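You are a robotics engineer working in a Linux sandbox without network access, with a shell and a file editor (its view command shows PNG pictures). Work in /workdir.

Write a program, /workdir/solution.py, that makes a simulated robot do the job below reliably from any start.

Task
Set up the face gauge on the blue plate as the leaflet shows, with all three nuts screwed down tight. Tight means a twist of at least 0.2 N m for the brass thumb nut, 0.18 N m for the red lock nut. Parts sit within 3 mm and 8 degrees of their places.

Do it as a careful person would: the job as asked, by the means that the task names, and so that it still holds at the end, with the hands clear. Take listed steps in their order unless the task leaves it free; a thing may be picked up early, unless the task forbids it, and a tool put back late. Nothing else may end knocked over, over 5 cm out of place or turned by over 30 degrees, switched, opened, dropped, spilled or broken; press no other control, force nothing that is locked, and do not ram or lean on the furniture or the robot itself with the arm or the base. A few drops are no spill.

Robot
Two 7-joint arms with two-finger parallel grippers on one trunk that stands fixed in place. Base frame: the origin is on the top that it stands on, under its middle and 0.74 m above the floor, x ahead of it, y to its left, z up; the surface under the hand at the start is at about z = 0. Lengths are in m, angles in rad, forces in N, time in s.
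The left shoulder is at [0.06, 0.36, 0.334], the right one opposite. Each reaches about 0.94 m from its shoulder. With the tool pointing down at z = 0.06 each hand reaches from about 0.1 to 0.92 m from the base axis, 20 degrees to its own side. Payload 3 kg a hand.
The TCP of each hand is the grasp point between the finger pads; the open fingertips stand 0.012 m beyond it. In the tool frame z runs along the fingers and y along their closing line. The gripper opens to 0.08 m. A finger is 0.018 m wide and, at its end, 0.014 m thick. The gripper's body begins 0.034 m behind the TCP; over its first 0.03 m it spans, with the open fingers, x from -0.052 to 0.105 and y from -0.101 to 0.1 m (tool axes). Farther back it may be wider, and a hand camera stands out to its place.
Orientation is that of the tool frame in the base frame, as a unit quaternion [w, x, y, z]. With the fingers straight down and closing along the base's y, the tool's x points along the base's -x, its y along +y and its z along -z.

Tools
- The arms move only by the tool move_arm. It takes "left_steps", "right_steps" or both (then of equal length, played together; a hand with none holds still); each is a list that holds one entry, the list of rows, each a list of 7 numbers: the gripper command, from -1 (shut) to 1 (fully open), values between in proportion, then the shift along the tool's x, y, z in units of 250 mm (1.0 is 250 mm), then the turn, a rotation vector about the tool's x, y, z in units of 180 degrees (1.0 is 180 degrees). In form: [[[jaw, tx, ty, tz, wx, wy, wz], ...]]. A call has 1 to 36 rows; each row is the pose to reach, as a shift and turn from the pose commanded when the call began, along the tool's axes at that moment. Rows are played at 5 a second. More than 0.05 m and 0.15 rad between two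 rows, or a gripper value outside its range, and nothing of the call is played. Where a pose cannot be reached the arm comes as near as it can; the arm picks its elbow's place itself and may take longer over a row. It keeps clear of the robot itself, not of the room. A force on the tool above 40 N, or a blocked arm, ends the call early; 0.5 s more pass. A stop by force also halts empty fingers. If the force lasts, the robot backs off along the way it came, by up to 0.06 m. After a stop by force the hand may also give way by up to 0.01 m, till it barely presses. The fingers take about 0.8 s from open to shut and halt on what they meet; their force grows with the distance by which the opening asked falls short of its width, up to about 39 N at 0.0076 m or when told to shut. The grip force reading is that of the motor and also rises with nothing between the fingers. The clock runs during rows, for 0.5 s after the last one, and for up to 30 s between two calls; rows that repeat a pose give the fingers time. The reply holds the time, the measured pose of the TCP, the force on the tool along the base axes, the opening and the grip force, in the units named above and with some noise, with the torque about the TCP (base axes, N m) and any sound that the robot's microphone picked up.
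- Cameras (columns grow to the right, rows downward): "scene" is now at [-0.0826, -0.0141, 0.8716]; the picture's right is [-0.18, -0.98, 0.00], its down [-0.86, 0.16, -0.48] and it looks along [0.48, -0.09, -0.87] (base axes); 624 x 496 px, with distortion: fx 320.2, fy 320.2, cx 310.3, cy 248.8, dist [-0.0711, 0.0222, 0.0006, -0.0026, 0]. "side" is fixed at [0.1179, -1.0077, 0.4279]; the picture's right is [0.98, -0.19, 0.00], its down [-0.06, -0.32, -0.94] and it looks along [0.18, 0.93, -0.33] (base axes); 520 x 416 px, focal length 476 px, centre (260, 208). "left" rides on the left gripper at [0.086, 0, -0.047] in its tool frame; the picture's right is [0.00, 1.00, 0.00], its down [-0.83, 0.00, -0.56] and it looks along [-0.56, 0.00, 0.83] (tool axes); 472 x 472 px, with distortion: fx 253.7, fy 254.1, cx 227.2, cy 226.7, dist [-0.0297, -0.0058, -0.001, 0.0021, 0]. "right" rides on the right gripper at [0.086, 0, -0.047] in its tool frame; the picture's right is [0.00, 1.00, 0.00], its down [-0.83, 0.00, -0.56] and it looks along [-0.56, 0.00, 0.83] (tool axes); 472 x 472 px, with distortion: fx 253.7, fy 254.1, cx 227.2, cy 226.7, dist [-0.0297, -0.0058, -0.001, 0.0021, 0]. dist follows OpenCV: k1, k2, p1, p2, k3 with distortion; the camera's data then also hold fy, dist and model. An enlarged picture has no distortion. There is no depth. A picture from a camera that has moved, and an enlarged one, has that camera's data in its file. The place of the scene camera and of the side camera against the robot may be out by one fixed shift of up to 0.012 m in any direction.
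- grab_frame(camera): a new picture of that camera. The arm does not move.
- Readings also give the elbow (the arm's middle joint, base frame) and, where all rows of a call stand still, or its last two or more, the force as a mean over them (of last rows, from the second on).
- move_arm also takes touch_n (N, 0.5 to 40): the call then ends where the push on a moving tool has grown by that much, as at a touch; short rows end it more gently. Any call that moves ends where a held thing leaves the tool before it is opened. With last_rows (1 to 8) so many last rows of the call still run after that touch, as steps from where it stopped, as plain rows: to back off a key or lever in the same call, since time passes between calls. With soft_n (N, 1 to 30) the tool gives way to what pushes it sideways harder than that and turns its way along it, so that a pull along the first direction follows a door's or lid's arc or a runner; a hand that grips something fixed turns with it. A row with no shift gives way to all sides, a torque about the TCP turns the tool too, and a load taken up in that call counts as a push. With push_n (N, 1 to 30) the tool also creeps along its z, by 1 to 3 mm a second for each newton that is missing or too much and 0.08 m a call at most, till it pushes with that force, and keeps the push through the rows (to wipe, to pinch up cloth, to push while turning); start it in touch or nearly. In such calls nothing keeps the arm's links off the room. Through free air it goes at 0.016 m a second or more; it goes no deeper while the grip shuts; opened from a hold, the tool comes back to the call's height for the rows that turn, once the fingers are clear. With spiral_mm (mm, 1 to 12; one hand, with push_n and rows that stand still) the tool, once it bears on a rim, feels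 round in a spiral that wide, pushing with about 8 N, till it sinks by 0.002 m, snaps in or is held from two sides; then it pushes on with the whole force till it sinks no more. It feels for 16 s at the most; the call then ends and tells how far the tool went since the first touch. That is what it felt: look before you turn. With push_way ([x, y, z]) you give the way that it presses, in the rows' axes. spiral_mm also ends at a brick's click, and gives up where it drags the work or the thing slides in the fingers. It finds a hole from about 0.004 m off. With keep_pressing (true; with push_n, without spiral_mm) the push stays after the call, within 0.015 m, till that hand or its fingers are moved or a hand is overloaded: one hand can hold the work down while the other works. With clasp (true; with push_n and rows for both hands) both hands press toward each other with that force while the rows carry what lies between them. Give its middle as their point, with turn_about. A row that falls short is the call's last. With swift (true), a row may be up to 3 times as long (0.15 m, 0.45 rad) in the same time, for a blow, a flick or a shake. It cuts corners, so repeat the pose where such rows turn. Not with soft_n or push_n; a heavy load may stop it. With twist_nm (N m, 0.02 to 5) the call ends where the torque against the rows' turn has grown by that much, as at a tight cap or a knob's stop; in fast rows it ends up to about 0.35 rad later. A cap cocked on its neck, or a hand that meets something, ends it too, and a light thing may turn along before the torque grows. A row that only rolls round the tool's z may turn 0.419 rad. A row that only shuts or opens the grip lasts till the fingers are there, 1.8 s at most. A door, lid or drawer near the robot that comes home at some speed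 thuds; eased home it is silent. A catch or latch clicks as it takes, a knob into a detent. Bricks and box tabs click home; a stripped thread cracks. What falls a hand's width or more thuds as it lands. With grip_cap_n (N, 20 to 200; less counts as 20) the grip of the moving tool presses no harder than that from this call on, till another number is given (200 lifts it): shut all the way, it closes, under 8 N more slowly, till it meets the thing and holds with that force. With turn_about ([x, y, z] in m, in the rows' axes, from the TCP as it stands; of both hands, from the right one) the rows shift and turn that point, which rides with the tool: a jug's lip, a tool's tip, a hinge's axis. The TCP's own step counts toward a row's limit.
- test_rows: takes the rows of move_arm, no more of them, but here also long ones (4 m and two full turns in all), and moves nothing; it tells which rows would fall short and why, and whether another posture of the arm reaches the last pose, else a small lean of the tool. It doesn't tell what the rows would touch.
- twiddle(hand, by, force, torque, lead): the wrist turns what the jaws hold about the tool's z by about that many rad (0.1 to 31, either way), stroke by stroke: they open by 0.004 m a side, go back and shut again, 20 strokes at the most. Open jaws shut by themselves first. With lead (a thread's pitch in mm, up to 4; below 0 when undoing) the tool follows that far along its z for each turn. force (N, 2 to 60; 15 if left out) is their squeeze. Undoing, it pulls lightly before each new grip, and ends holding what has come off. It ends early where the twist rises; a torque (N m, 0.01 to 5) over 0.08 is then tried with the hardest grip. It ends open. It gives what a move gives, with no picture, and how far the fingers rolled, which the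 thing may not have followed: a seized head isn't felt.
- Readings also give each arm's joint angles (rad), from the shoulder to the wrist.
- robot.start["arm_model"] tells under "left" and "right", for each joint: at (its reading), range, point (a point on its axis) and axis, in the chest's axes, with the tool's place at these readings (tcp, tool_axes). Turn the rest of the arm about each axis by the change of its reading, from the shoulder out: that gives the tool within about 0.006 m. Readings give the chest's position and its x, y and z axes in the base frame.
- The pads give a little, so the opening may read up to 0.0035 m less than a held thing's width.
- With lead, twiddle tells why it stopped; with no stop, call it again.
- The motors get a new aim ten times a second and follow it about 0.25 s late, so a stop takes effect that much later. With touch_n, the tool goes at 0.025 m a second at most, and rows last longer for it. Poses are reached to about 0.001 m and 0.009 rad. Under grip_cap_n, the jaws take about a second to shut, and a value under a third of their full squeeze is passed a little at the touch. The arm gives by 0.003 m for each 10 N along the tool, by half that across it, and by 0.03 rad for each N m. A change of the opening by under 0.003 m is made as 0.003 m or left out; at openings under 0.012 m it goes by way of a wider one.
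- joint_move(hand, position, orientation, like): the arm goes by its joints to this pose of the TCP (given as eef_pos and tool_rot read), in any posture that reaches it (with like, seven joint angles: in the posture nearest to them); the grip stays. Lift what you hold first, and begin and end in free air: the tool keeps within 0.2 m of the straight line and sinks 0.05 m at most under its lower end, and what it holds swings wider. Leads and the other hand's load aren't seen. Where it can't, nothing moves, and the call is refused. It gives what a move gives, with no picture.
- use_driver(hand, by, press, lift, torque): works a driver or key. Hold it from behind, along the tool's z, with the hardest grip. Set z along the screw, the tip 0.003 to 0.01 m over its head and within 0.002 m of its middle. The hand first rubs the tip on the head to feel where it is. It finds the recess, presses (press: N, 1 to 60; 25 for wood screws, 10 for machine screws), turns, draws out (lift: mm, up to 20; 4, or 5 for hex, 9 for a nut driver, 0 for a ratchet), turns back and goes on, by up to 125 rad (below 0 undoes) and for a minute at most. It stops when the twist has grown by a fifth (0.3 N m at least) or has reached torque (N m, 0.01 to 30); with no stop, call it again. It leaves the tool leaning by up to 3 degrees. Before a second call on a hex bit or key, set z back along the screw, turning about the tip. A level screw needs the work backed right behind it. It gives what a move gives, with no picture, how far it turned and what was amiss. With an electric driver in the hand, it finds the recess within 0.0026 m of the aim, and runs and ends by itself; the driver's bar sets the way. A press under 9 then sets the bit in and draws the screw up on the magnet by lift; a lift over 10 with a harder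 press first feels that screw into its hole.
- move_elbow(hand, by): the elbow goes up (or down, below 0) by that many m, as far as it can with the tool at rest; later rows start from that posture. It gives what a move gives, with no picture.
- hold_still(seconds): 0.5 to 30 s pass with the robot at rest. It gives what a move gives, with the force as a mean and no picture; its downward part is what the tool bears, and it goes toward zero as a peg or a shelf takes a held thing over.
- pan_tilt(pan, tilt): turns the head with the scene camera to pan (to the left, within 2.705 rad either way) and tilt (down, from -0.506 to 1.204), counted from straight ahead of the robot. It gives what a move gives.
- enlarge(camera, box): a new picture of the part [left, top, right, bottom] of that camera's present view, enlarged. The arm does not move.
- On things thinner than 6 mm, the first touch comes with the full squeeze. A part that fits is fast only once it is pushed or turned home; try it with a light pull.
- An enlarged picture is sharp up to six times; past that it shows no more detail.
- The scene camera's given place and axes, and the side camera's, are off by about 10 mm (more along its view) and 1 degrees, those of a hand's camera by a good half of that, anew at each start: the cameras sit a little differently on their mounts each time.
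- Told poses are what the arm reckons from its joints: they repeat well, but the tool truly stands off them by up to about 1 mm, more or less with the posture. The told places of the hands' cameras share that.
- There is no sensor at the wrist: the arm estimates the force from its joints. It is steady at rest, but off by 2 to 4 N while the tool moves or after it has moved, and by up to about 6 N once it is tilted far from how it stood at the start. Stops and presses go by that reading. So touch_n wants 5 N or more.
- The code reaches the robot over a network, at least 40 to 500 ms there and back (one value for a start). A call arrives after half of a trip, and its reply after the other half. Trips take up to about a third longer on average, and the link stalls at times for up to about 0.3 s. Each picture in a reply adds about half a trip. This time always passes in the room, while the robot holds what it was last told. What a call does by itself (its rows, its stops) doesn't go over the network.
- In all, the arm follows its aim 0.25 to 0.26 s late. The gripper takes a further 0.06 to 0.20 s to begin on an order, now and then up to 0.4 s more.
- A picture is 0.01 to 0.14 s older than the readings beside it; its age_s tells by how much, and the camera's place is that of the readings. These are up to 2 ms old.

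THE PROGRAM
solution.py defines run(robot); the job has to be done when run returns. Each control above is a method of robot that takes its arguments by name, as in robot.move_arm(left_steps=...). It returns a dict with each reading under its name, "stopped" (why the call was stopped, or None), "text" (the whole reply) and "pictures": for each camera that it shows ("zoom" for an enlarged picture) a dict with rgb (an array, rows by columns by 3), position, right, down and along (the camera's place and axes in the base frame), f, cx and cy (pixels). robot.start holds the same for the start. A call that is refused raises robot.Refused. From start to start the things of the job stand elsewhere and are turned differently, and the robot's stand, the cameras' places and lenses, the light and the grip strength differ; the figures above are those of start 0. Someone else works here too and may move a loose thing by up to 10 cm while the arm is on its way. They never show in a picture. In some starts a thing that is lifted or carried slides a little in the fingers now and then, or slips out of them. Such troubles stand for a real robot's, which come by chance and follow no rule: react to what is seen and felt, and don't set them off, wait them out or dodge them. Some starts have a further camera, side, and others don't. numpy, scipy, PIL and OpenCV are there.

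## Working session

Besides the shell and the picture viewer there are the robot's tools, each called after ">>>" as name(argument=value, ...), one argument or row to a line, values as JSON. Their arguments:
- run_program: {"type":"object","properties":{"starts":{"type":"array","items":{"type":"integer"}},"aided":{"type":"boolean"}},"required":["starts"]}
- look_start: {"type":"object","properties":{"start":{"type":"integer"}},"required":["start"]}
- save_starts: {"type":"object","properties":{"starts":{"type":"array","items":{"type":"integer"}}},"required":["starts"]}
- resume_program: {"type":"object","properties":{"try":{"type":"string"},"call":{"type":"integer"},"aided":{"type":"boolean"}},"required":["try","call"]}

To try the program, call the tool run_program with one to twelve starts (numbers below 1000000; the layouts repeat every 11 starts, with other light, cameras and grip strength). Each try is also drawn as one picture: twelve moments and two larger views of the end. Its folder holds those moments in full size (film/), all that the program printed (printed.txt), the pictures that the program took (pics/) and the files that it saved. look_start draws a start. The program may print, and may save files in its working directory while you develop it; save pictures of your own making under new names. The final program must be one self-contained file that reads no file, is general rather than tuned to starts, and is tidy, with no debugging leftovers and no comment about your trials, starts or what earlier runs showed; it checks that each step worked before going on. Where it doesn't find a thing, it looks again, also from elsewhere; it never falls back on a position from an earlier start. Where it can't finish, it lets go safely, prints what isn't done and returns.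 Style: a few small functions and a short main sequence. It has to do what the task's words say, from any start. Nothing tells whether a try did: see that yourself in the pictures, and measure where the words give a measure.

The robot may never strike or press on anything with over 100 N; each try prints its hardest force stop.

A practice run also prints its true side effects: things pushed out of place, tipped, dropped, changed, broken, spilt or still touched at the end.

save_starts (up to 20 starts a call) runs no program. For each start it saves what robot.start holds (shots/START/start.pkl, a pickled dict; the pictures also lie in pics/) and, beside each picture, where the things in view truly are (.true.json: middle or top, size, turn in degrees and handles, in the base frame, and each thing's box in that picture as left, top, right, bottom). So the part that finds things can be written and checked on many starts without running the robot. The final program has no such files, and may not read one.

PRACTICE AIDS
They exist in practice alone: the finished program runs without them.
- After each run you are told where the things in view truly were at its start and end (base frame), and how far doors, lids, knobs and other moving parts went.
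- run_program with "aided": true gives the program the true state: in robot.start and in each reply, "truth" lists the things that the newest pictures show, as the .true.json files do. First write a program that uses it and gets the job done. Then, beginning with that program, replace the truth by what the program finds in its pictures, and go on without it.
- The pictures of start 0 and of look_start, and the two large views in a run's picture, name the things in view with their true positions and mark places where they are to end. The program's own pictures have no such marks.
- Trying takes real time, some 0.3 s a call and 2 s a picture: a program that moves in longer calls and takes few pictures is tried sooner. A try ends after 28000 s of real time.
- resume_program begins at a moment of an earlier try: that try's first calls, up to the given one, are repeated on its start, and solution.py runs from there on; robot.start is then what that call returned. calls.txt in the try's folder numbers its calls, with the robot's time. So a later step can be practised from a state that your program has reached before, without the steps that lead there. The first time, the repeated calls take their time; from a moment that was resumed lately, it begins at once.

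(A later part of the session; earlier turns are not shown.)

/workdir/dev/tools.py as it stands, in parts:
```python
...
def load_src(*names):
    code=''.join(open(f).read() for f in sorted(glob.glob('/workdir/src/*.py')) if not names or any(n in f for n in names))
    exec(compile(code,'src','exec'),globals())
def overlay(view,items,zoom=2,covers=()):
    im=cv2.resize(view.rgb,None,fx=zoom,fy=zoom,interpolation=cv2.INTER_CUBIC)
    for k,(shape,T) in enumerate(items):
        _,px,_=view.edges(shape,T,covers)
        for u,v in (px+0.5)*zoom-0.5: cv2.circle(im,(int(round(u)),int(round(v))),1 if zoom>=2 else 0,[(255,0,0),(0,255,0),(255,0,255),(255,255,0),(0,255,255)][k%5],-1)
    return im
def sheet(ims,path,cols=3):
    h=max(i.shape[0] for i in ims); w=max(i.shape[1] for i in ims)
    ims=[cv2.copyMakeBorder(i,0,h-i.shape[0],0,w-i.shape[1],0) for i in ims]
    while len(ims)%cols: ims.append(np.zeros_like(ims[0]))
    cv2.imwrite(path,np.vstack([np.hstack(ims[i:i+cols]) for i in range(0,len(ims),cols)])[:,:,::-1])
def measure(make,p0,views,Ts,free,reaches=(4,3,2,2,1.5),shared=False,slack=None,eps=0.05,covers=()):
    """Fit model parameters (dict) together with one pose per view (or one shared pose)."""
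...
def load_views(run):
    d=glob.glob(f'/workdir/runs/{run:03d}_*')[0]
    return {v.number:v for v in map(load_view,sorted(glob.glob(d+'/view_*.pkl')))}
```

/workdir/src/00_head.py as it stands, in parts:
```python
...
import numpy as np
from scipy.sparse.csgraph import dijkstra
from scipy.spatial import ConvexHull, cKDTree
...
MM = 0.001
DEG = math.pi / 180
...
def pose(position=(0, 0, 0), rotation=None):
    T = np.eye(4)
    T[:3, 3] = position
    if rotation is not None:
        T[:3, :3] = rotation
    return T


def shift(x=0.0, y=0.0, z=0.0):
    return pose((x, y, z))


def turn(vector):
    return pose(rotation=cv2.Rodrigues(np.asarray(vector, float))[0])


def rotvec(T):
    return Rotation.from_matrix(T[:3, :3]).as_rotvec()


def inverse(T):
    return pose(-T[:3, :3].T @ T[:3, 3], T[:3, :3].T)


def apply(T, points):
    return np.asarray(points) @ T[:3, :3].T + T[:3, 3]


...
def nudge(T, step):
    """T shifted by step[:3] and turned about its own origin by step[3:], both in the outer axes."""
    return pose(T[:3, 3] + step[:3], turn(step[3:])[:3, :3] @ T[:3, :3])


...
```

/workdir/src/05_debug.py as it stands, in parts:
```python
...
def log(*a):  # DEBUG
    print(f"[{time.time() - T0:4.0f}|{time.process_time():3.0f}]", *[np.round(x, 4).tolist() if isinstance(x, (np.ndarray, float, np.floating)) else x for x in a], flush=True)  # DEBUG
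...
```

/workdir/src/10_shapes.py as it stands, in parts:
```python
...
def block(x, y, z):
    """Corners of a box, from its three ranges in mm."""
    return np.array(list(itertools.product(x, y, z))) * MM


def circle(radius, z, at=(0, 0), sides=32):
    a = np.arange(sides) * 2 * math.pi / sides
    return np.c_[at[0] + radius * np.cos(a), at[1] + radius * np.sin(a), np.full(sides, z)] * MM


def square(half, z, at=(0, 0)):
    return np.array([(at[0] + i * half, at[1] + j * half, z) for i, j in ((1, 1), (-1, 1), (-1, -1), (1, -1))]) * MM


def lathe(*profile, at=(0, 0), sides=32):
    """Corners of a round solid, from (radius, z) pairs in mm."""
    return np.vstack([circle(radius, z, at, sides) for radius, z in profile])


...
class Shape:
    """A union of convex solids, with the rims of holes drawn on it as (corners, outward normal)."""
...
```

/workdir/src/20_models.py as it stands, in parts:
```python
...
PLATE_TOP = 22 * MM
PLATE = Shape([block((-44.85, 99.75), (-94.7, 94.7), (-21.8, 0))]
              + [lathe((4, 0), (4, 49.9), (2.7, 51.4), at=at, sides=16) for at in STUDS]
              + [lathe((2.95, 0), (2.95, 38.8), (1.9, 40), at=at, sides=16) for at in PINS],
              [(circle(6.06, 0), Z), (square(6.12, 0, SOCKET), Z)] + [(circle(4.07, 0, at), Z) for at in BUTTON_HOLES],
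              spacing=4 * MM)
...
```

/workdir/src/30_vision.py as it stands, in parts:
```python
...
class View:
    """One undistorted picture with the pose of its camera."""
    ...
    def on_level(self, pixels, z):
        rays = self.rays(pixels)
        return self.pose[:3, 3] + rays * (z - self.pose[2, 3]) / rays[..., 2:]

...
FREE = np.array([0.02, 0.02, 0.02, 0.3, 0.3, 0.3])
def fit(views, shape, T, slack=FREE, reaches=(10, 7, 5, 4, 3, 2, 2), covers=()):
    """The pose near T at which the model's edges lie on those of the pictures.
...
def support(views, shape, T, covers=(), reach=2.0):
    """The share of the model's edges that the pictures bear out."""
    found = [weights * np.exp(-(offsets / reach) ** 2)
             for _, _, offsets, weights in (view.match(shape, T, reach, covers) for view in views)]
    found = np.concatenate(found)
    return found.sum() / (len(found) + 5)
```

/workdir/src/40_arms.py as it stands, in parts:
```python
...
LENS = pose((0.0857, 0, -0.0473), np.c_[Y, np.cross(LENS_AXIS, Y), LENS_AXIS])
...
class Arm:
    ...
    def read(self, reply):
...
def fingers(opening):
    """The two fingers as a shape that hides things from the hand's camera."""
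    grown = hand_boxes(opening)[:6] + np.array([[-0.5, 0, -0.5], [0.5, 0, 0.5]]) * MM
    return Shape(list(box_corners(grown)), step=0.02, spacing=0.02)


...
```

View /workdir/view/a.png

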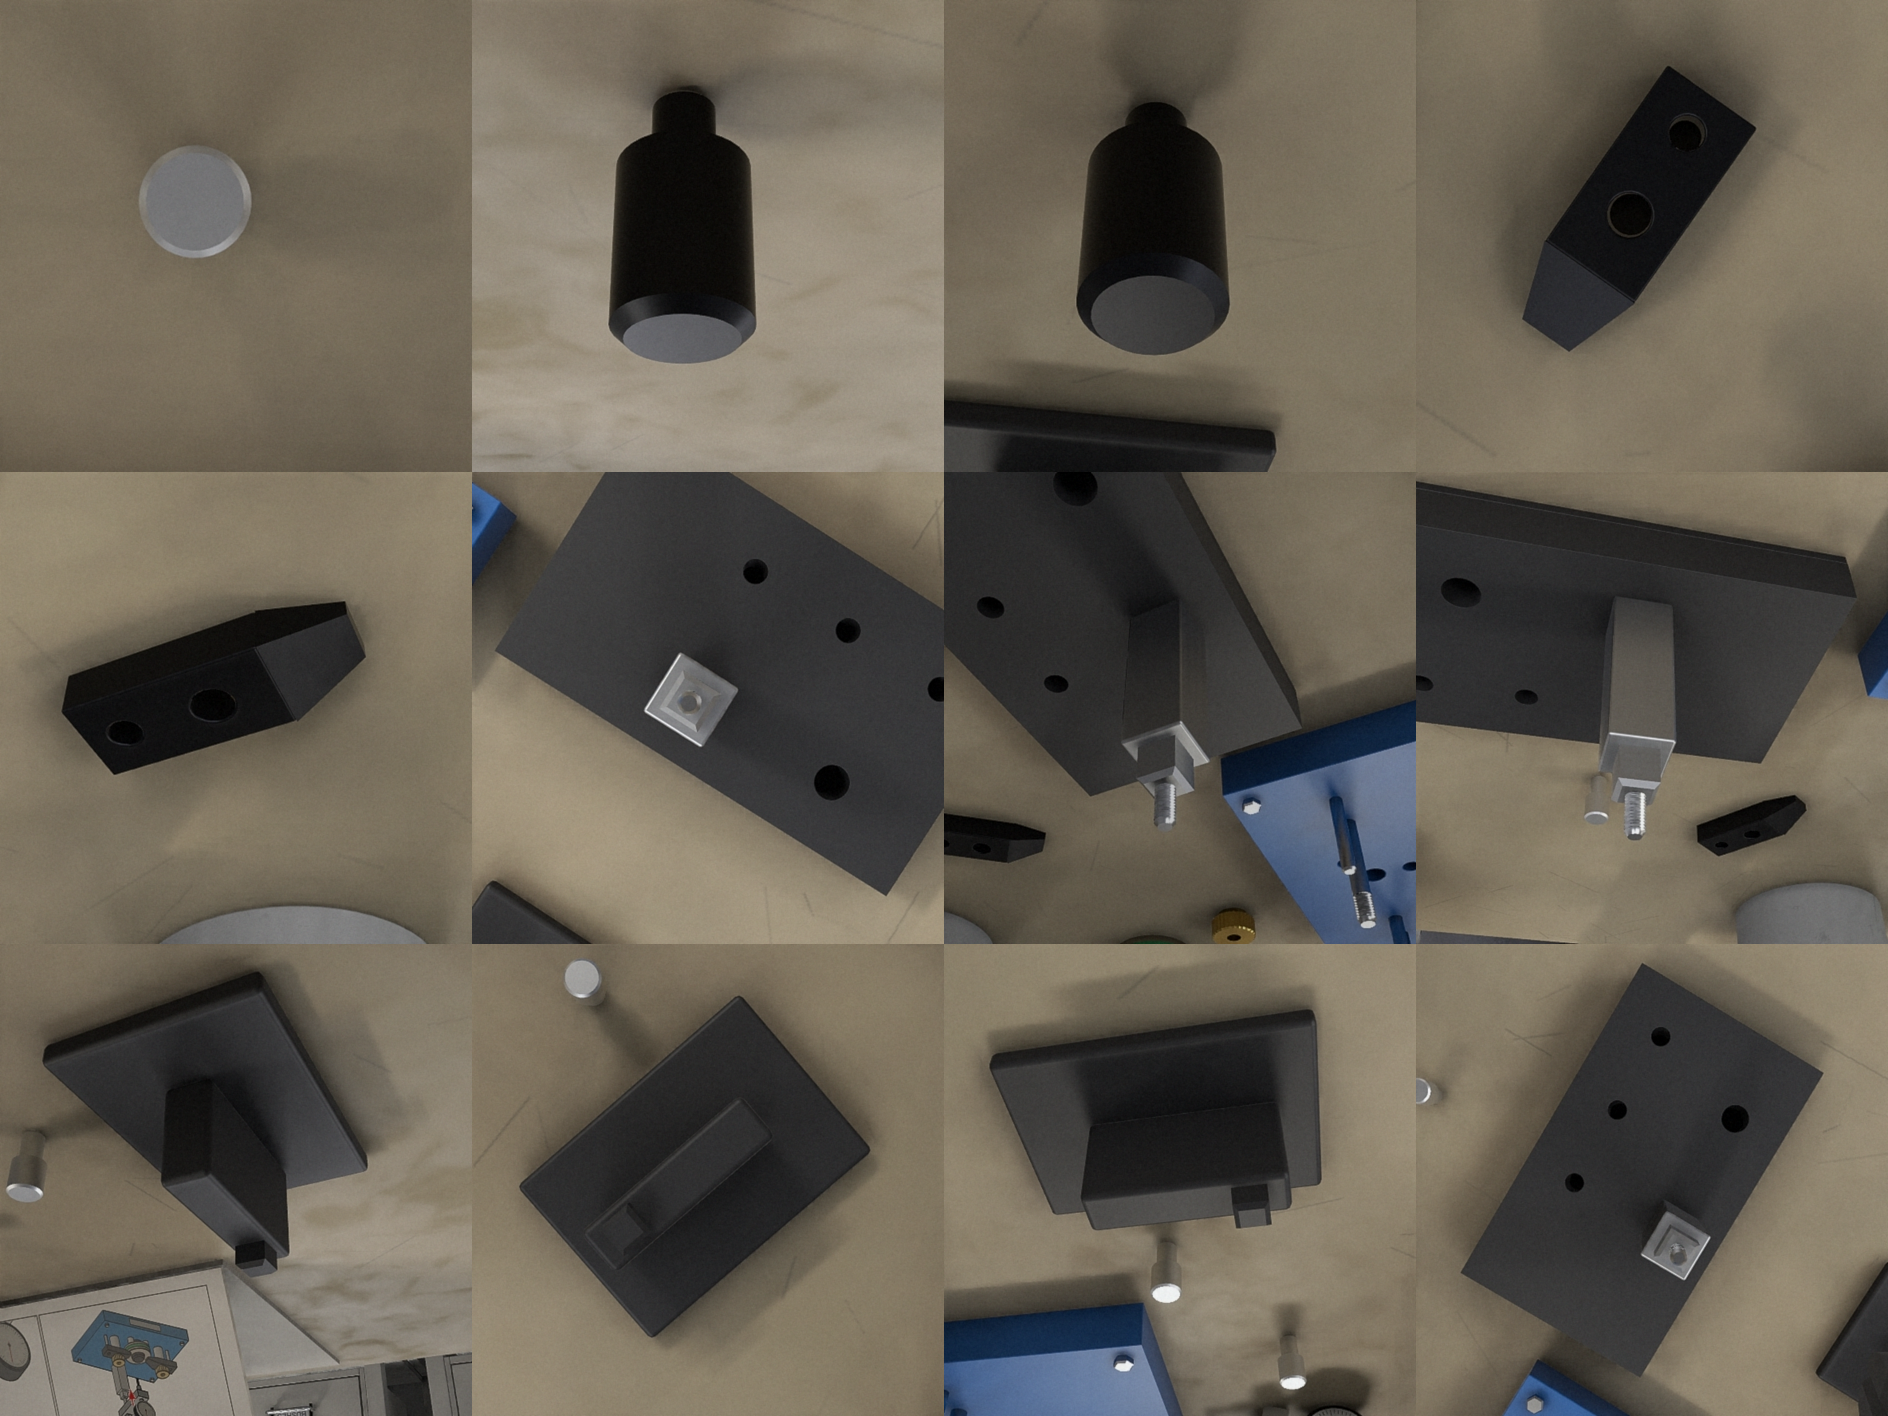

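View /workdir/view/b.png

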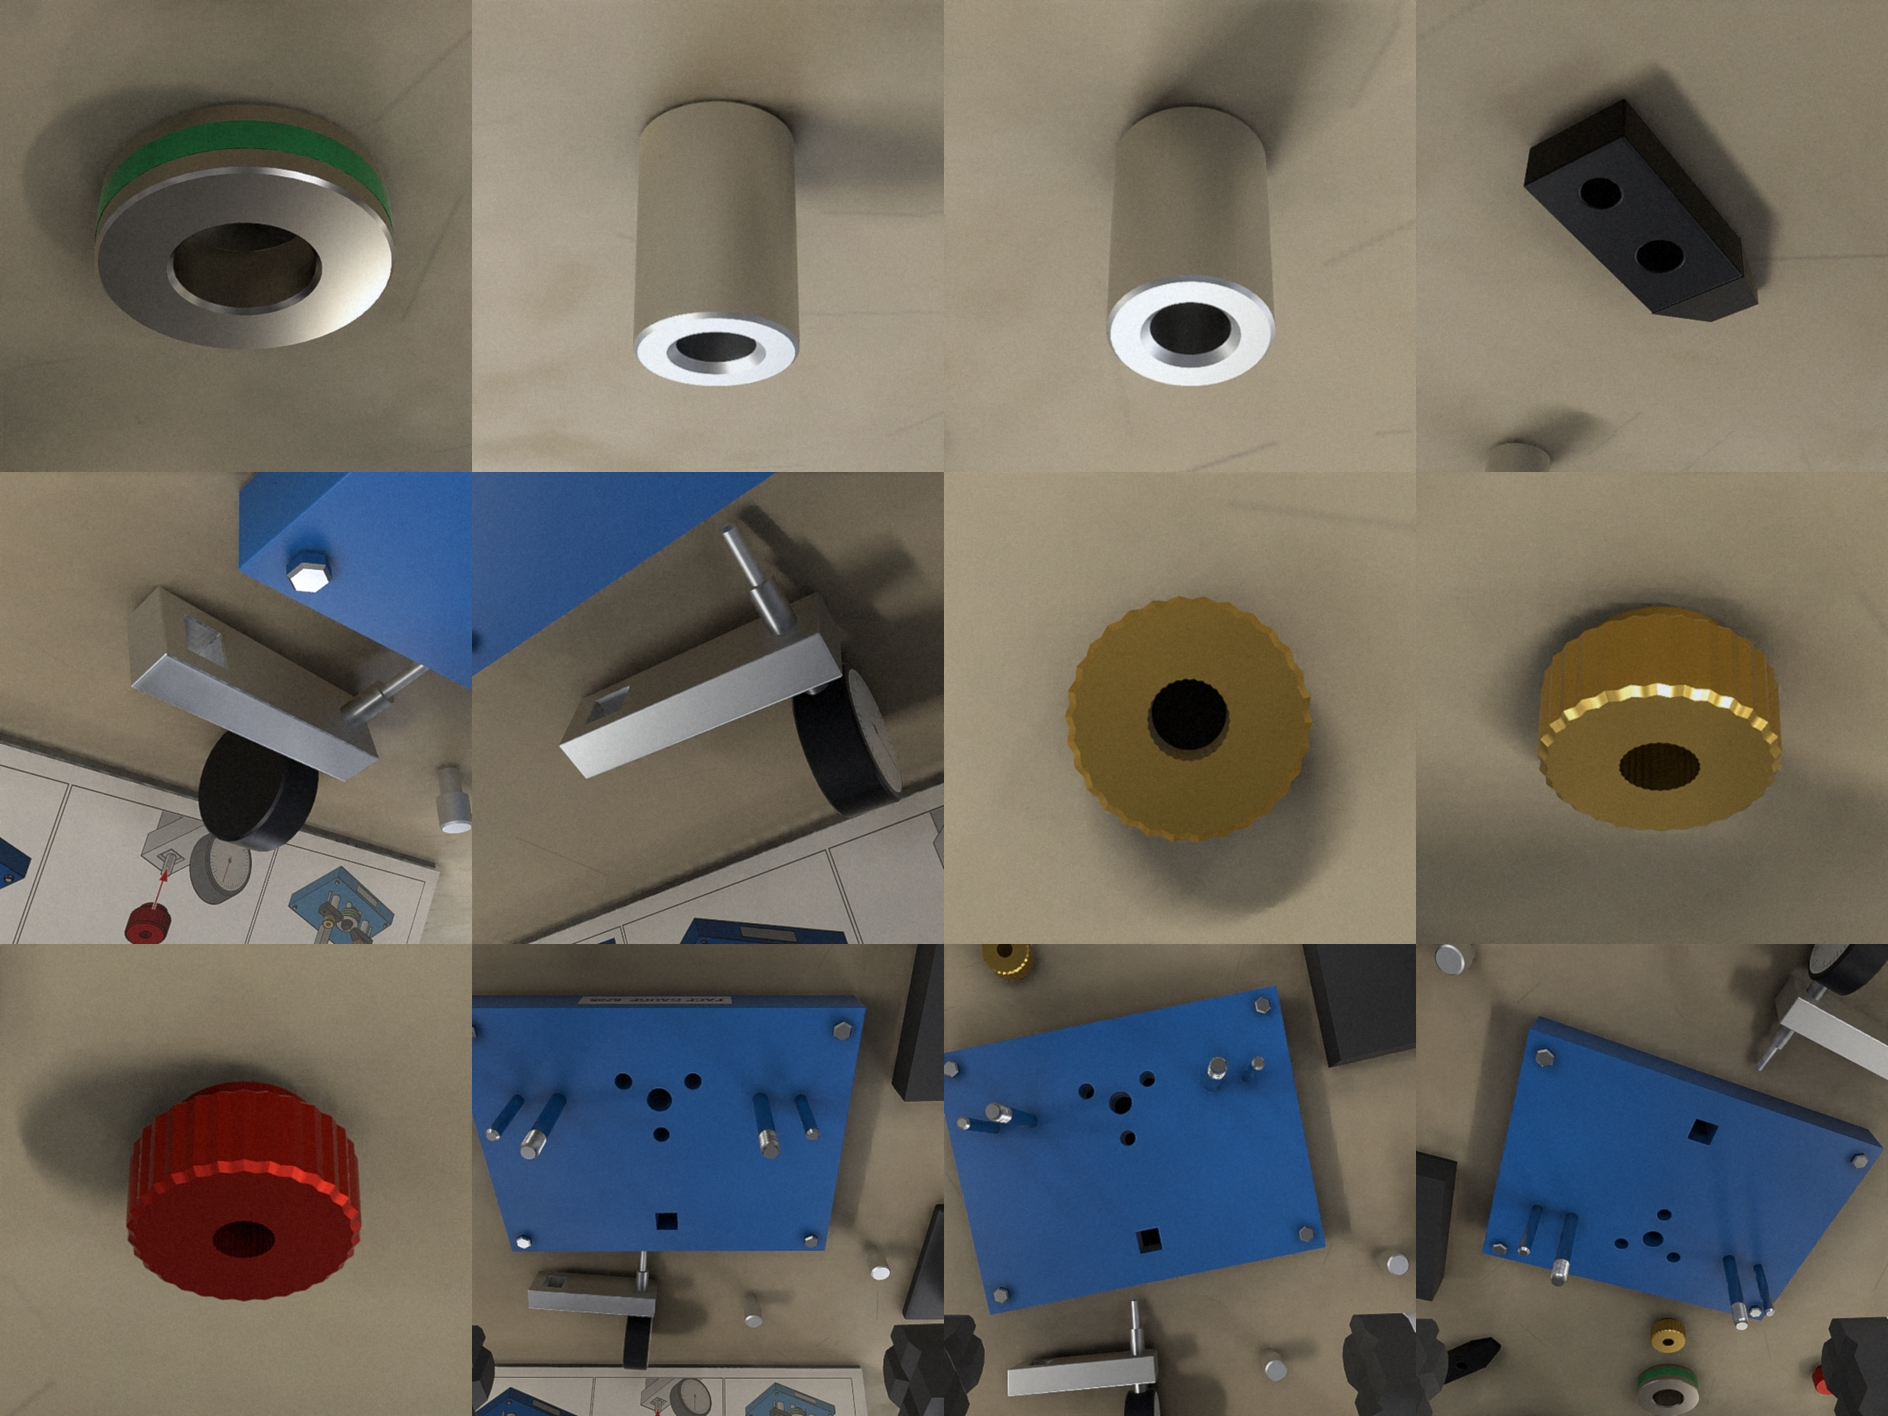

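```bash
cd /workdir && sed -i 's/^from scipy.sparse.csgraph import dijkstra/from scipy.optimize import least_squares\nfrom scipy.sparse.csgraph import dijkstra/' src/00_head.py && cat >> src/30_vision.py <<'E'


UPRIGHT = np.array([0.02, 0.02, 0.0003, 0.002, 0.002, 0.3])
PLATE_MARKS = np.array([(x, y, 0) for x in (-0.04, 0.09) for y in (-0.08, 0.08)])


def sight_plate(view, guess):
    """The plate's pose as one picture has it, from a guess that may be out by centimetres."""
    tries = []
    for dx, dy in itertools.product((0, -0.008, 0.008), repeat=2):
        T = fit([view], PLATE, shift(dx, dy) @ guess, UPRIGHT + 0.005, (14, 12, 10, 7, 5))
        T = fit([view], PLATE, T, reaches=(5, 4, 3, 2, 2))
        tries.append((support([view], PLATE, T), T))
        if tries[-1][0] > 0.55:
            break
    return max(tries, key=lambda entry: entry[0])


def solve_mounts(sightings, plate):
    """The plate's pose and the cameras' mounts that best agree with (view, plate pose seen) pairs."""
    cameras = sorted({view.camera for view, _ in sightings})
    seen = [apply(inverse(view.pose) @ T, PLATE_MARKS) for view, T in sightings]

    def unpack(x):
        return nudge(plate, x[:6]), {name: nudge(np.eye(4), step) for name, step in zip(cameras, x[6:].reshape(-1, 6))}

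    def errors(x):
        T, mounts = unpack(x)
        misses = [apply(view.told @ mounts[view.camera], marks) - apply(T, PLATE_MARKS)
                  for (view, _), marks in zip(sightings, seen)]
        priors = x[6:].reshape(-1, 6) / [0.005, 0.005, 0.005, 0.01, 0.01, 0.01]
        return np.r_[np.ravel(misses) / (0.5 * MM), priors.ravel(), (T[2, 3] - PLATE_TOP) / (0.3 * MM), T[:2, 2] / 0.001]

    result = least_squares(errors, np.zeros(6 + 6 * len(cameras)), x_scale=0.01, loss="soft_l1")
    log("mounts", (result.x[6:].reshape(-1, 6) / [MM, MM, MM, DEG, DEG, DEG]).round(2), "rms", result.fun[:12 * len(seen)].std() * 0.5)  # DEBUG
    return unpack(result.x)
E
cat > dev/t6.py <<'E'
exec(open('/workdir/dev/tools.py').read()); load_src()
V=load_views(8)
for v in V.values():
    if v.tool is not None: v.covers=[(fingers(0.08),v.tool)]
g=shift(0.2956,-0.0096,0.022); S=[]
for i in (8,9,10,11,27,28,29,30):
    t=time.time(); s,T=sight_plate(V[i],g); print(i,round(s,2),(T[:3,3]*1000).round(1),(rotvec(T)/DEG).round(2),round(time.time()-t,2)); S.append((V[i],T))
P,M=solve_mounts(S,g); print(P[:3,3],rotvec(P)/DEG)
s,T=sight_plate(V[4],P); print(s,T[:3,3],rotvec(T)/DEG)
pickle.dump((P,M),open('dev/cal8.pkl','wb'))
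for sub in ([0,1,3,4,5,7],[0,2,3,4,6,7],[1,2,3,5,6,7],[1,3,5,7]): P2,M2=solve_mounts([S[i] for i in sub],g); print(sub,P2[:3,3]-P[:3,3],[((LENS@M2[k]@inverse(LENS@M[k]))@[0,0,0.04,1]*1000)[:3].round(2) for k in M])
E
python dev/t6.py
```

```text
8 0.87 [293.9 -15.5  17. ] [-0.53 -0.28 -0.13] 0.12
9 0.86 [290.4 -14.9  18.6] [-0.51 -0.2   0.07] 0.06
10 0.87 [289.7  -8.5  17.8] [-0.43  0.42 -0.11] 0.06
11 0.88 [295.   -4.3  17.4] [ 0.17  0.37 -0.15] 0.07
27 0.87 [294.2  -9.5  24.2] [-0.01  0.21 -0.09] 0.06
28 0.85 [295.3  -9.5  24.4] [-0.04  0.18 -0.18] 0.06
29 0.82 [294.6 -11.   24.1] [-0.25  0.18 -0.07] 0.06
30 0.88 [296.1 -11.4  23.9] [-0.18 -0.22 -0.14] 0.07
[   1|  2] mounts [[3.77, 5.55, -3.16, 0.32, 0.38, 0.16], [-0.52, -1.08, 2.22, -0.21, -0.04, -0.05]] rms 0.1079
[ 0.2953711  -0.01016179  0.02204734] [-0.03561849  0.00184368 -0.08020337]
0.4775585880552485 [0.30361909 0.00456687 0.03422135] [ 0.98336565 -3.55023998  1.19439041]
[   1|  2] mounts [[3.78, 5.43, -3.2, 0.3, 0.37, 0.16], [-0.61, -1.1, 2.24, -0.21, -0.03, -0.06]] rms 0.1146
[0, 1, 3, 4, 5, 7] [ 1.29762201e-06 -7.08421396e-06  2.27030534e-06] [array([ 0.07,  0.  , 40.  ]), array([ 1.000e-02, -6.000e-02,  4.003e+01])]
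[   1|  2] mounts [[3.8, 5.46, -3.1, 0.32, 0.37, 0.16], [-0.57, -1.13, 2.26, -0.22, -0.04, -0.04]] rms 0.1132
[0, 2, 3, 4, 6, 7] [ 1.61295772e-05  3.06053945e-05 -4.86002223e-05] [array([3.000e-02, 1.000e-02, 4.009e+01]), array([ 1.000e-02, -5.000e-02,  4.005e+01])]
[   2|  2] mounts [[3.76, 5.61, -3.09, 0.33, 0.4, 0.06], [-0.63, -1.13, 2.21, -0.22, -0.02, -0.17]] rms 0.0853
[1, 2, 3, 5, 6, 7] [ 3.76233355e-05 -1.20495123e-04 -2.83461091e-05] [array([-0.08,  0.07, 40.04]), array([ 3.e-02, -3.e-02,  4.e+01])]
[   2|  2] mounts [[3.84, 5.42, -3.08, 0.29, 0.38, 0.03], [-0.77, -1.11, 2.28, -0.21, 0.0, -0.19]] rms 0.0823
[1, 3, 5, 7] [ 1.31788308e-05 -1.42569969e-04 -6.50785220e-05] [array([ 0.  ,  0.13, 40.1 ]), array([-1.000e-02, -1.000e-01,  4.007e+01])]
```

```bash
cd /workdir && cat > dev/t7.py <<'E'
exec(open('/workdir/dev/tools.py').read()); load_src()
V=load_views(8); P,M=pickle.load(open('dev/cal8.pkl','rb'))
for v in V.values():
    if v.tool is not None: v.pose=v.told@M[v.camera]
S=pickle.load(open('runs/004_start0/shots.pkl','rb')); W=[]
for s in S:
    v=View('right',s['pic'],np.eye(4)); v.told=v.pose=pose(s['p'],v.told[:3,:3]@LENS[:3,:3].T)@LENS; W.append(v)
g=shift(0.29,-0.105,0.022); SS=[(v,sight_plate(v,g)) for v in W[:8]]; print([round(s[1][0],2) for s in SS])
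P0,M0=solve_mounts([(v,t[1]) for v,t in SS if t[0]>0.6],g); print(P0[:3,3],rotvec(P0)/DEG)
for v in W: v.pose=v.told@M0['right']
ON=np.array([.01,.01,1e-5,1e-4,1e-4,.3]); ims=[]
def go(mk,p,views,T,free,slack=ON,show=2,pre=(20,14,10,7,5),reaches=(8,6,4,3,2,2)):
    T=fit(views,mk(p),T,slack,pre)
    p,Ts=measure(mk,p,views,[T],free,shared=True,slack=slack,reaches=reaches); print('   ',Ts[0][:3,3].round(4),(rotvec(Ts[0])/DEG).round(1))
    ims.extend(overlay(v,[(mk(p),Ts[0])],zoom=1) for v in views[:show]); return p,Ts[0]
def L(*a): return lathe(*a,sides=48)
if __name__=='__main__':
  pil=lambda p:Shape([L((p['r']-p['c'],0),(p['r'],p['c']),(p['r'],p['s'])),L((p['R'],p['s']),(p['R'],p['h']-p['C']),(p['Rt'],p['h']))],spacing=.02)
  p,T=go(pil,dict(r=5.8,c=1,s=12,R=12.5,h=49,C=3,Rt=10),[V[i] for i in(13,15,14,16)],shift(.426,.324),['r','s','R','h','C','Rt','c'])
  p,T=go(pil,dict(r=3.8,c=.8,s=12,R=6,h=24,C=.8,Rt=5.2),[V[12]],shift(.135,.172),['R','Rt'],show=1)
  p,T=go(pil,p,[W[17]],shift(.353,.063,.0055)@turn(np.array([0,0,0.0]))@turn(1.45*Y)@shift(z=-.012),['r','s','h','c'],slack=np.array([.01,.01,.001,.3,.3,.3]),show=1,pre=(40,30,20,14,10,7))
  sl=lambda p:Shape([L((p['R'],0),(p['R'],p['h']-p['c']),(p['R']-p['c'],p['h']))],[(circle(p['r'],p['h']),Z),(circle(p['r2'],p['h']-p['d']),Z)],spacing=.02)
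  go(sl,dict(R=9,h=27,c=.5,r=5.3,r2=4.2,d=0.1),[V[i] for i in(33,32,34)],shift(.398,-.341),['R','h','c','r'],show=1)
  rg=lambda p:Shape([L((p['R'],0),(p['R'],p['h']-p['c']),(p['R']-p['c'],p['h']))],[(circle(p['r'],p['h']),Z)],spacing=.02)
  go(rg,dict(R=26,h=15,c=.8,r=13.4),[V[31]],shift(.132,-.081),['R','h','c','r'],show=1)
  nt=lambda p:Shape([L((p['rc'],0),(p['rc'],p['s'])),L((p['R'],p['s']),(p['R'],p['h']-p['c']),(p['R']-p['c'],p['h']))],[(circle(p['r'],p['h']),Z)],spacing=.02)
  go(nt,dict(R=12.8,h=15,c=.8,r=4.2,rc=9,s=3),[V[40],V[39]],shift(.366,-.419),['R','h','c','r','rc','s'])
  go(nt,dict(R=12.3,h=15,c=.8,r=3.2,rc=9,s=3),[V[41]],shift(.191,-.199),['R','h','c','r','rc','s'],show=1)
  def cl(p): return Shape([np.vstack([block((p['x0'],p['x1']),(-p['w'],p['w']),(0,p['h'])),block((p['x2'],),(-p['w2'],p['w2']),(0,p['h2']))])],[(circle(p['r'],p['h']),Z),(circle(p['r2'],p['h'],(-20,0)),Z)],spacing=.02)
  go(cl,dict(x0=-29,x1=13,x2=31,w=11,w2=6,h=11,h2=3,r=4.6,r2=3.6),[V[i] for i in(17,18,19)],shift(.116,.083)@turn(-39*DEG*Z),['x0','x1','x2','w','w2','h','h2','r','r2'],show=3)
  sheet(ims,'view/a.png',4)
E
python dev/t7.py
```

```text
[np.float64(0.87), np.float64(0.88), np.float64(0.84), np.float64(0.88), np.float64(0.84), np.float64(0.88), np.float64(0.57), np.float64(0.86)]
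[   2|  2] mounts [[2.37, -2.22, -5.33, -0.39, 0.51, 0.41]] rms 0.0982
[ 0.2950191  -0.10983281  0.02191489] [-0.00322481 -0.00086282 -0.09497441]
{'r': 5.98, 's': 11.52, 'R': 12.22, 'h': 49.34, 'C': 2.55, 'Rt': 9.81, 'c': 2.1} rms [0.68 0.3  1.19 0.45]
    [0.4262 0.3239 0.    ] [-0.   0.  18.3]
{'R': 6.04, 'Rt': 5.21} rms [0.19]
    [0.1351 0.1721 0.    ] [ 0. -0. -0.]
{'r': 3.55, 's': 12.39, 'h': 24.26, 'c': 1.38} rms [0.79]
    [ 0.3432  0.061  -0.0026] [-54.7  62.9 -58.4]
{'R': 9.02, 'h': 27.46, 'c': 0.49, 'r': 5.38} rms [0.49 0.53 1.11]
    [ 3.984e-01 -3.413e-01  1.000e-04] [ 0.   0.  10.7]
{'R': 26.06, 'h': 15.27, 'c': 0.74, 'r': 13.5} rms [0.39]
    [ 0.1323 -0.081   0.    ] [-0.   0.  -1.7]
{'R': 13.1, 'h': 15.04, 'c': 0.86, 'r': 4.34, 'rc': 9.16, 's': 3.75} rms [0.59 0.67]
    [ 0.3662 -0.4189  0.    ] [ -0.   0. -39.]
{'R': 12.63, 'h': 15.11, 'c': 0.88, 'r': 3.35, 'rc': 8.69, 's': 3.72} rms [0.61]
    [ 0.1908 -0.1989  0.    ] [-0.  -0.  20.5]
{'x0': -28.8, 'x1': 14.34, 'x2': 30.86, 'w': 10.85, 'w2': 5.95, 'h': 11.01, 'h2': 4.36, 'r': 4.44, 'r2': 3.41} rms [0.53 0.61 0.58]
    [1.158e-01 8.300e-02 1.000e-04] [ -0.   -0.  -39.5]
```

View /workdir/view/a.png

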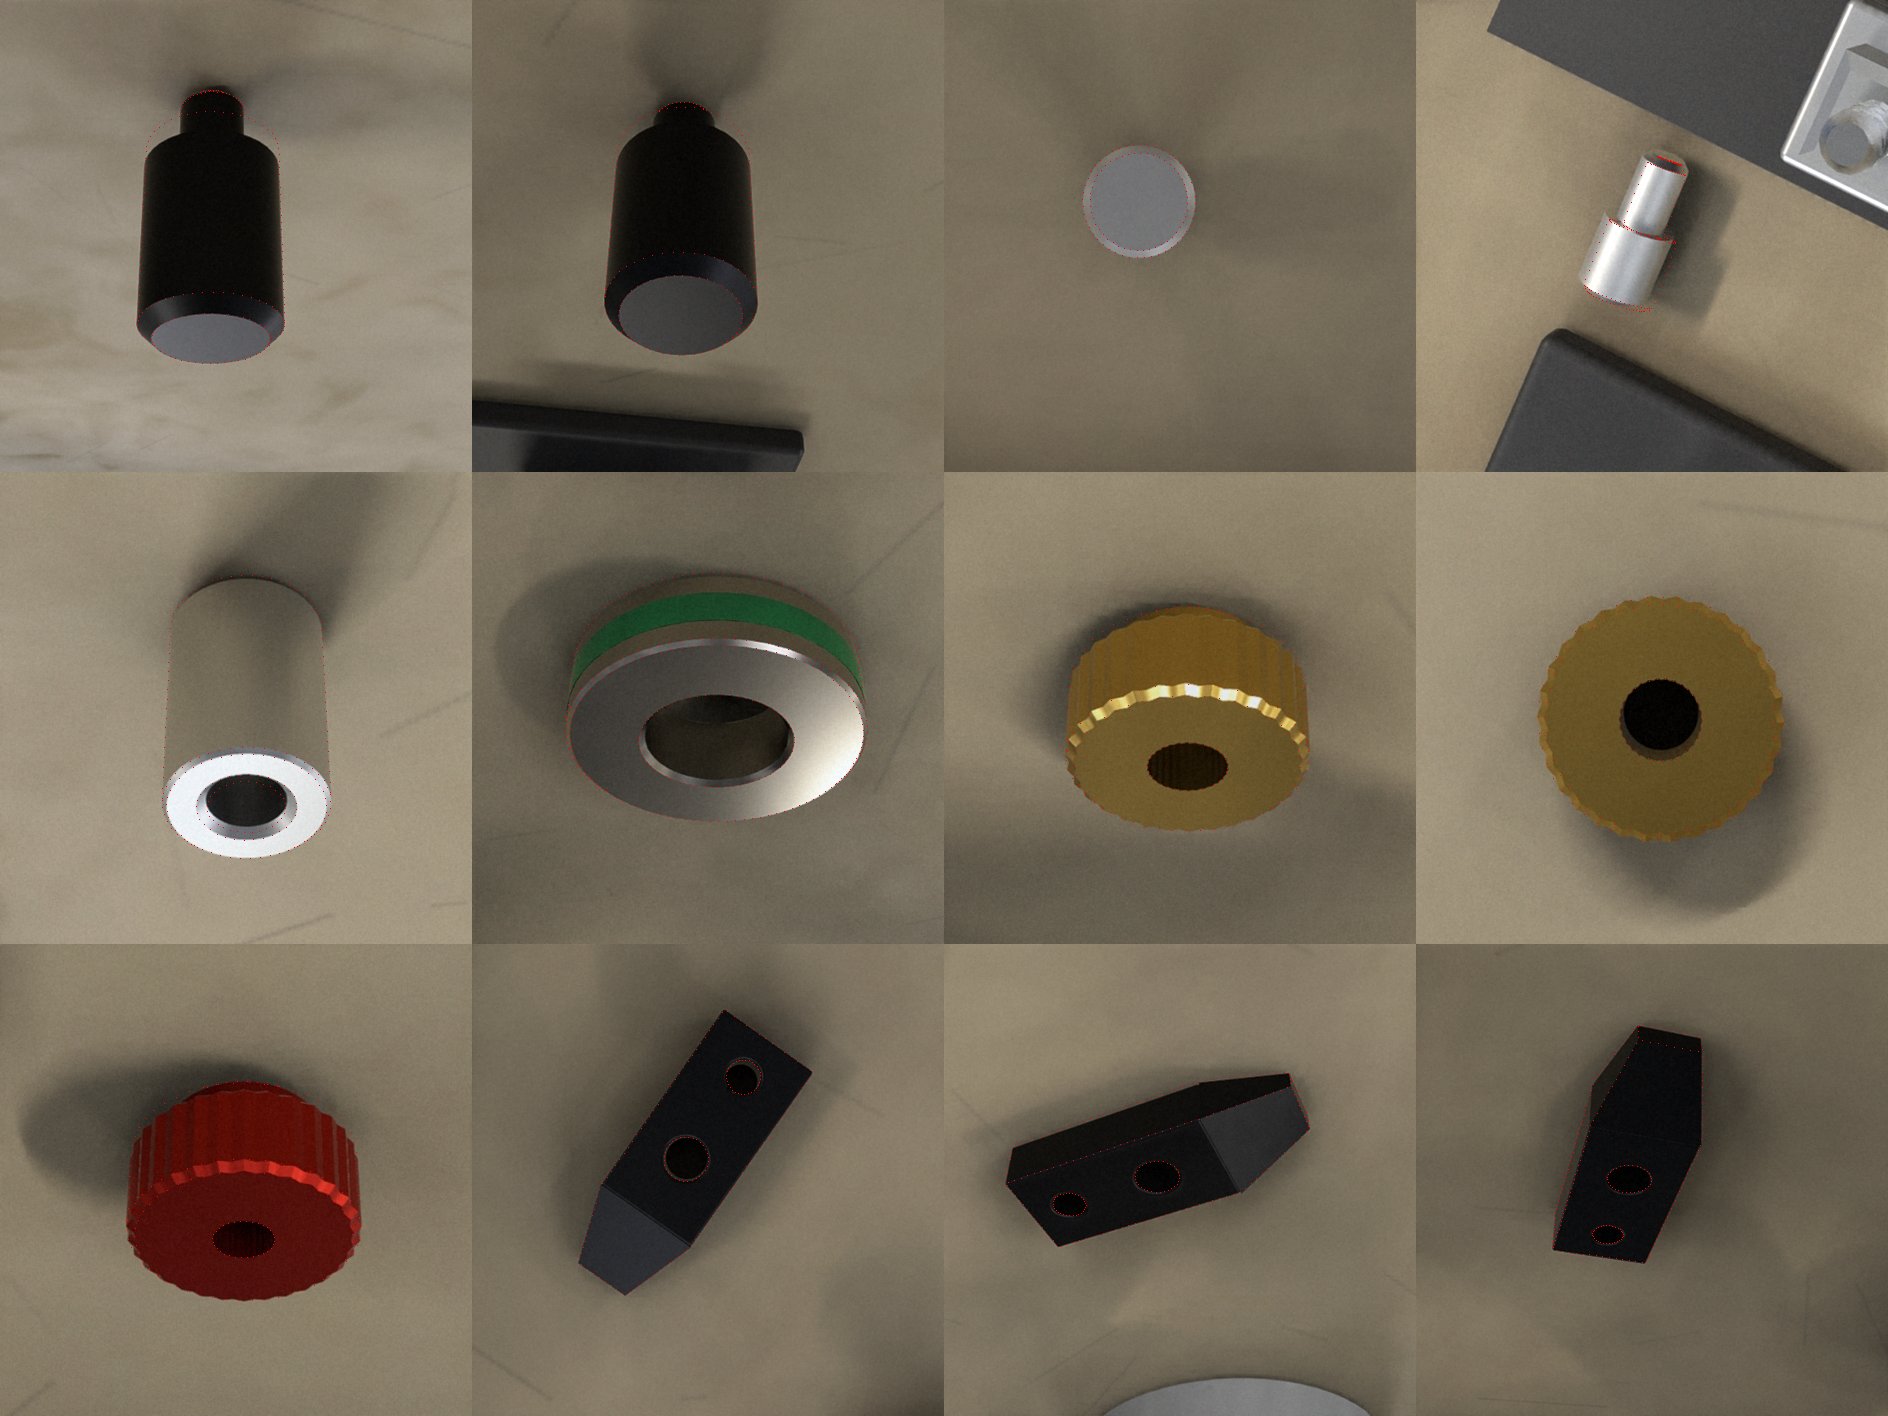

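```bash
cd /workdir && cat > dev/t8.py <<'E'
__name__='x'
exec(open('/workdir/dev/t7.py').read())
pil=lambda p:Shape([L((p['r']-p['c'],0),(p['r'],p['c']),(p['r'],p['s'])),L((p['R'],p['s']),(p['R'],p['h']-p['C']),(p['Rt'],p['h']))],spacing=.02)
p,T=go(pil,dict(r=5.9,c=2,s=17,R=12.25,h=49.3,C=2.5,Rt=9.8),[V[i] for i in(13,15,14,16)],shift(.426,.324),['r','s','R','h','C','Rt','c'],show=1)
p,T=go(pil,dict(r=3.9,c=1.3,s=12,R=6.04,h=24,C=.8,Rt=5.2),[V[23],V[24],V[25]],shift(.412,.122),['r','s','h','R'],show=1,pre=(7,5,4),reaches=(3,2,2,2))
p,T=go(pil,dict(r=3.9,c=1.3,s=12,R=6.04,h=24,C=.8,Rt=5.2),[W[17],W[14]],pose([0.3432,0.061,0.006],turn(np.array([-54.7,62.9,-58.4])*DEG)[:3,:3])@shift(z=0),['r','s','h','c'],slack=np.array([.01,.01,.003,.3,.3,.3]),show=0,pre=(40,30,20,14,10,7))
print(T.round(4))
def col(p): return Shape([block((-p['w'],p['w']),(-p['w'],p['w']),(0,p['h'])),np.vstack([square(p['w2'],p['h']),square(p['w2'],p['h2']-p['c']),square(p['w2']-p['c'],p['h2'])]),lathe((p['r'],p['h2']),(p['r'],p['h3']-1),(p['r']-1,p['h3']))],spacing=.02)
go(col,dict(w=10,h=55,w2=6,h2=68,c=1.5,r=3,h3=84),[V[21],V[22],V[20],V[26]],shift(.269,.181,.022)@turn(2*DEG*Z),['w','h','w2','h2','c','r','h3'],pre=(10,7,5),reaches=(10,8,6,4,3,2,2))
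def rack(p): return Shape([block((-p['a'],p['a']),(-p['b'],p['b']),(0,p['h']))],[(circle(4.07,p['h'],(p['xb'],y)),Z) for y in (p['y1'],p['y2'],p['y3'])]+[(circle(6.06,p['h'],(p['xp'],p['yp'])),Z)],spacing=.02,step=.004)
V[4].pose=V[4].pose; 
for v,px in ((V[26],[(226,20),(407,130),(226,430),(46,328),(245,93),(201,166),(158,238),(319,174)]),): print((v.on_level(px,0.022)*1000).round(1))
go(rack,dict(a=50,b=85,h=22,xb=-25,y1=-20,y2=20,y3=60,xp=25,yp=45),[V[26],V[20],V[21],V[22]],shift(.2435,.195,0)@turn(2*DEG*Z),['a','b','h','xb','y1','y2','y3','xp','yp'],pre=(10,7,5),reaches=(12,10,8,6,4,3,2,2),show=1)
def st(p): return Shape([block((-p['a'],p['a']),(-p['b'],p['b']),(0,p['h'])),block((p['x0'],p['x1']),(-p['w'],p['w']),(p['h'],p['h2'])),block((p['xp']-4.5,p['xp']+4.5),(-4.5,4.5),(p['h2'],p['h3']))],spacing=.02,step=.003)
go(st,dict(a=50,b=35,h=8,x0=-30,x1=35,w=8,h2=42,xp=25,h3=50),[V[23],V[24],V[25]],shift(.425,.19,0),['a','b','h','x0','x1','w','h2','xp','h3'],pre=(10,7,5),reaches=(16,12,10,8,6,4,3,2,2))
def dial(p):
    head=np.vstack([circle(p['R'],x)[:,[2,0,1]]+[0,0,p['zc']*MM] for x in (p['xa'],p['xb'])])
    at=(p['xp'],0)
    return Shape([block((p['x0'],p['x1']),(-p['w'],p['w']),(0,p['h'])),head,lathe((p['r1'],p['z1']),(p['r1'],0),at=at),lathe((p['r2'],p['z2']),(p['r2'],p['z1']),at=at),lathe((p['r1'],p['h']),(p['r1'],p['zc']-p['R']),at=at)],
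       [(square(p['s'],0),-Z),(square(p['s'],p['h']),Z),(circle(p['Rf'],p['xa'])[:,[2,0,1]]+[0,0,p['zc']*MM],-X)],spacing=.02)
p=dict(x0=-68,x1=13,w=12,h=14,R=21,zc=41,xa=-65,xb=-50,xp=-57.5,r1=4,z1=-14,r2=2,z2=-31,s=6.2,Rf=19)
# truth: yaw -128, tilt 77, middle of box
def guess(c,yaw,sign):
    zax=np.array([math.cos(yaw),math.sin(yaw),0]); return zax
for v,px in ((W[10],[(113,150),(142,110),(367,294),(342,327),(399,197),(270,380)]),): print((v.on_level(px,0.025)*1000).round(1))
best=[]
for a in np.arange(0,360,5)*DEG:
  for s in (1,-1):
    T=shift(.462,-.019,.015)@turn(a*Z)@turn(s*77*DEG*X)@shift(.0275,0,-.0155)
    best.append((support(W[8:13],dial(p) if not best else D,T,reach=10),a/DEG,s,T)) if (D:=(dial(p) if not best else D)) else 0
best.sort(key=lambda e:-e[0]); print([b[:3] for b in best[:3]])
p,T=go(dial,p,W[8:13],best[0][3],list(p),slack=FREE,reaches=(12,10,8,6,4,3,2,2),show=5); print(T.round(4))
sheet(ims,'view/a.png',4)
E
python dev/t8.py
```

```text
[np.float64(0.87), np.float64(0.88), np.float64(0.84), np.float64(0.88), np.float64(0.84), np.float64(0.88), np.float64(0.57), np.float64(0.86)]
[   2|  3] mounts [[2.37, -2.22, -5.33, -0.39, 0.51, 0.41]] rms 0.0982
[ 0.2950191  -0.10983281  0.02191489] [-0.00322481 -0.00086282 -0.09497441]
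{'r': 5.91, 's': 15.45, 'R': 12.23, 'h': 49.33, 'C': 2.54, 'Rt': 9.81, 'c': 1.99} rms [0.63 0.26 1.21 0.44]
    [0.4263 0.3239 0.    ] [-0.   0.  12.5]
{'r': 3.74, 's': 12.6, 'h': 24.73, 'R': 5.82} rms [0.72 0.85 0.57]
    [0.4123 0.1222 0.    ] [-0.   0.  20.6]
{'r': 3.97, 's': 11.99, 'h': 23.85, 'c': 1.22} rms [0.59 0.58]
    [0.3405 0.0627 0.0056] [-58.7  75.4 -58.7]
[[ 3.000e-04  7.000e-04  1.000e+00  3.405e-01]
 [-9.694e-01  2.453e-01  1.000e-04  6.270e-02]
 [-2.453e-01 -9.694e-01  8.000e-04  5.600e-03]
 [ 0.000e+00  0.000e+00  0.000e+00  1.000e+00]]
{'w': 9.74, 'h': 58.14, 'w2': 5.95, 'h2': 69.92, 'c': 0.11, 'r': 2.83, 'h3': 84.38} rms [0.67 0.65 0.88 0.64]
    [0.2693 0.1811 0.022 ] [-0.   0.   1.5]
[[192.4 277.9  22. ]
 [291.8 280.4  22. ]
 [296.1 113.3  22. ]
 [197.  109.5  22. ]
 [217.9 254.1  22. ]
 [218.6 214.2  22. ]
 [219.4 174.5  22. ]
 [267.8 240.8  22. ]]
{'a': 49.82, 'b': 84.77, 'h': 22.23, 'xb': -24.82, 'y1': -20.13, 'y2': 19.91, 'y3': 59.61, 'xp': 25.02, 'yp': 44.85} rms [0.51 0.88 0.76 0.66]
    [2.440e-01 1.951e-01 1.000e-04] [-0.   0.   1.4]
{'a': 49.61, 'b': 34.32, 'h': 7.66, 'x0': -24.64, 'x1': 36.57, 'w': 6.82, 'h2': 42.41, 'xp': 25.52, 'h3': 49.81} rms [0.6  0.62 0.62]
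    [4.251e-01 1.897e-01 1.000e-04] [-0.   0.   0.2]
[[490.5 -47.   25. ]
 [481.3 -57.5  25. ]
 [419.3  -8.   25. ]
 [426.8   3.1  25. ]
 [411.  -37.4  25. ]
 [449.9  22.4  25. ]]
[(np.float64(0.8399978423241657), np.float64(320.0), -1), (np.float64(0.7515132474518583), np.float64(325.0), -1), (np.float64(0.5574831865204299), np.float64(315.0), -1)]
{'x0': -67.03, 'x1': 13.93, 'w': 11.7, 'h': 13.88, 'R': 20.66, 'zc': 40.84, 'xa': -65.22, 'xb': -49.47, 'xp': -57.36, 'r1': 3.93, 'z1': -14.12, 'r2': 1.85, 'z2': -29.9, 's': 6.75, 'Rf': 18.63} rms [0.63 0.54 0.72 0.52 0.55]
    [ 0.4731 -0.047   0.0118] [-74.2  25.9 -32.4]
[[ 0.783   0.1368  0.6067  0.4731]
 [-0.622   0.1723  0.7638 -0.047 ]
 [-0.     -0.9755  0.2201  0.0118]
 [ 0.      0.      0.      1.    ]]
```

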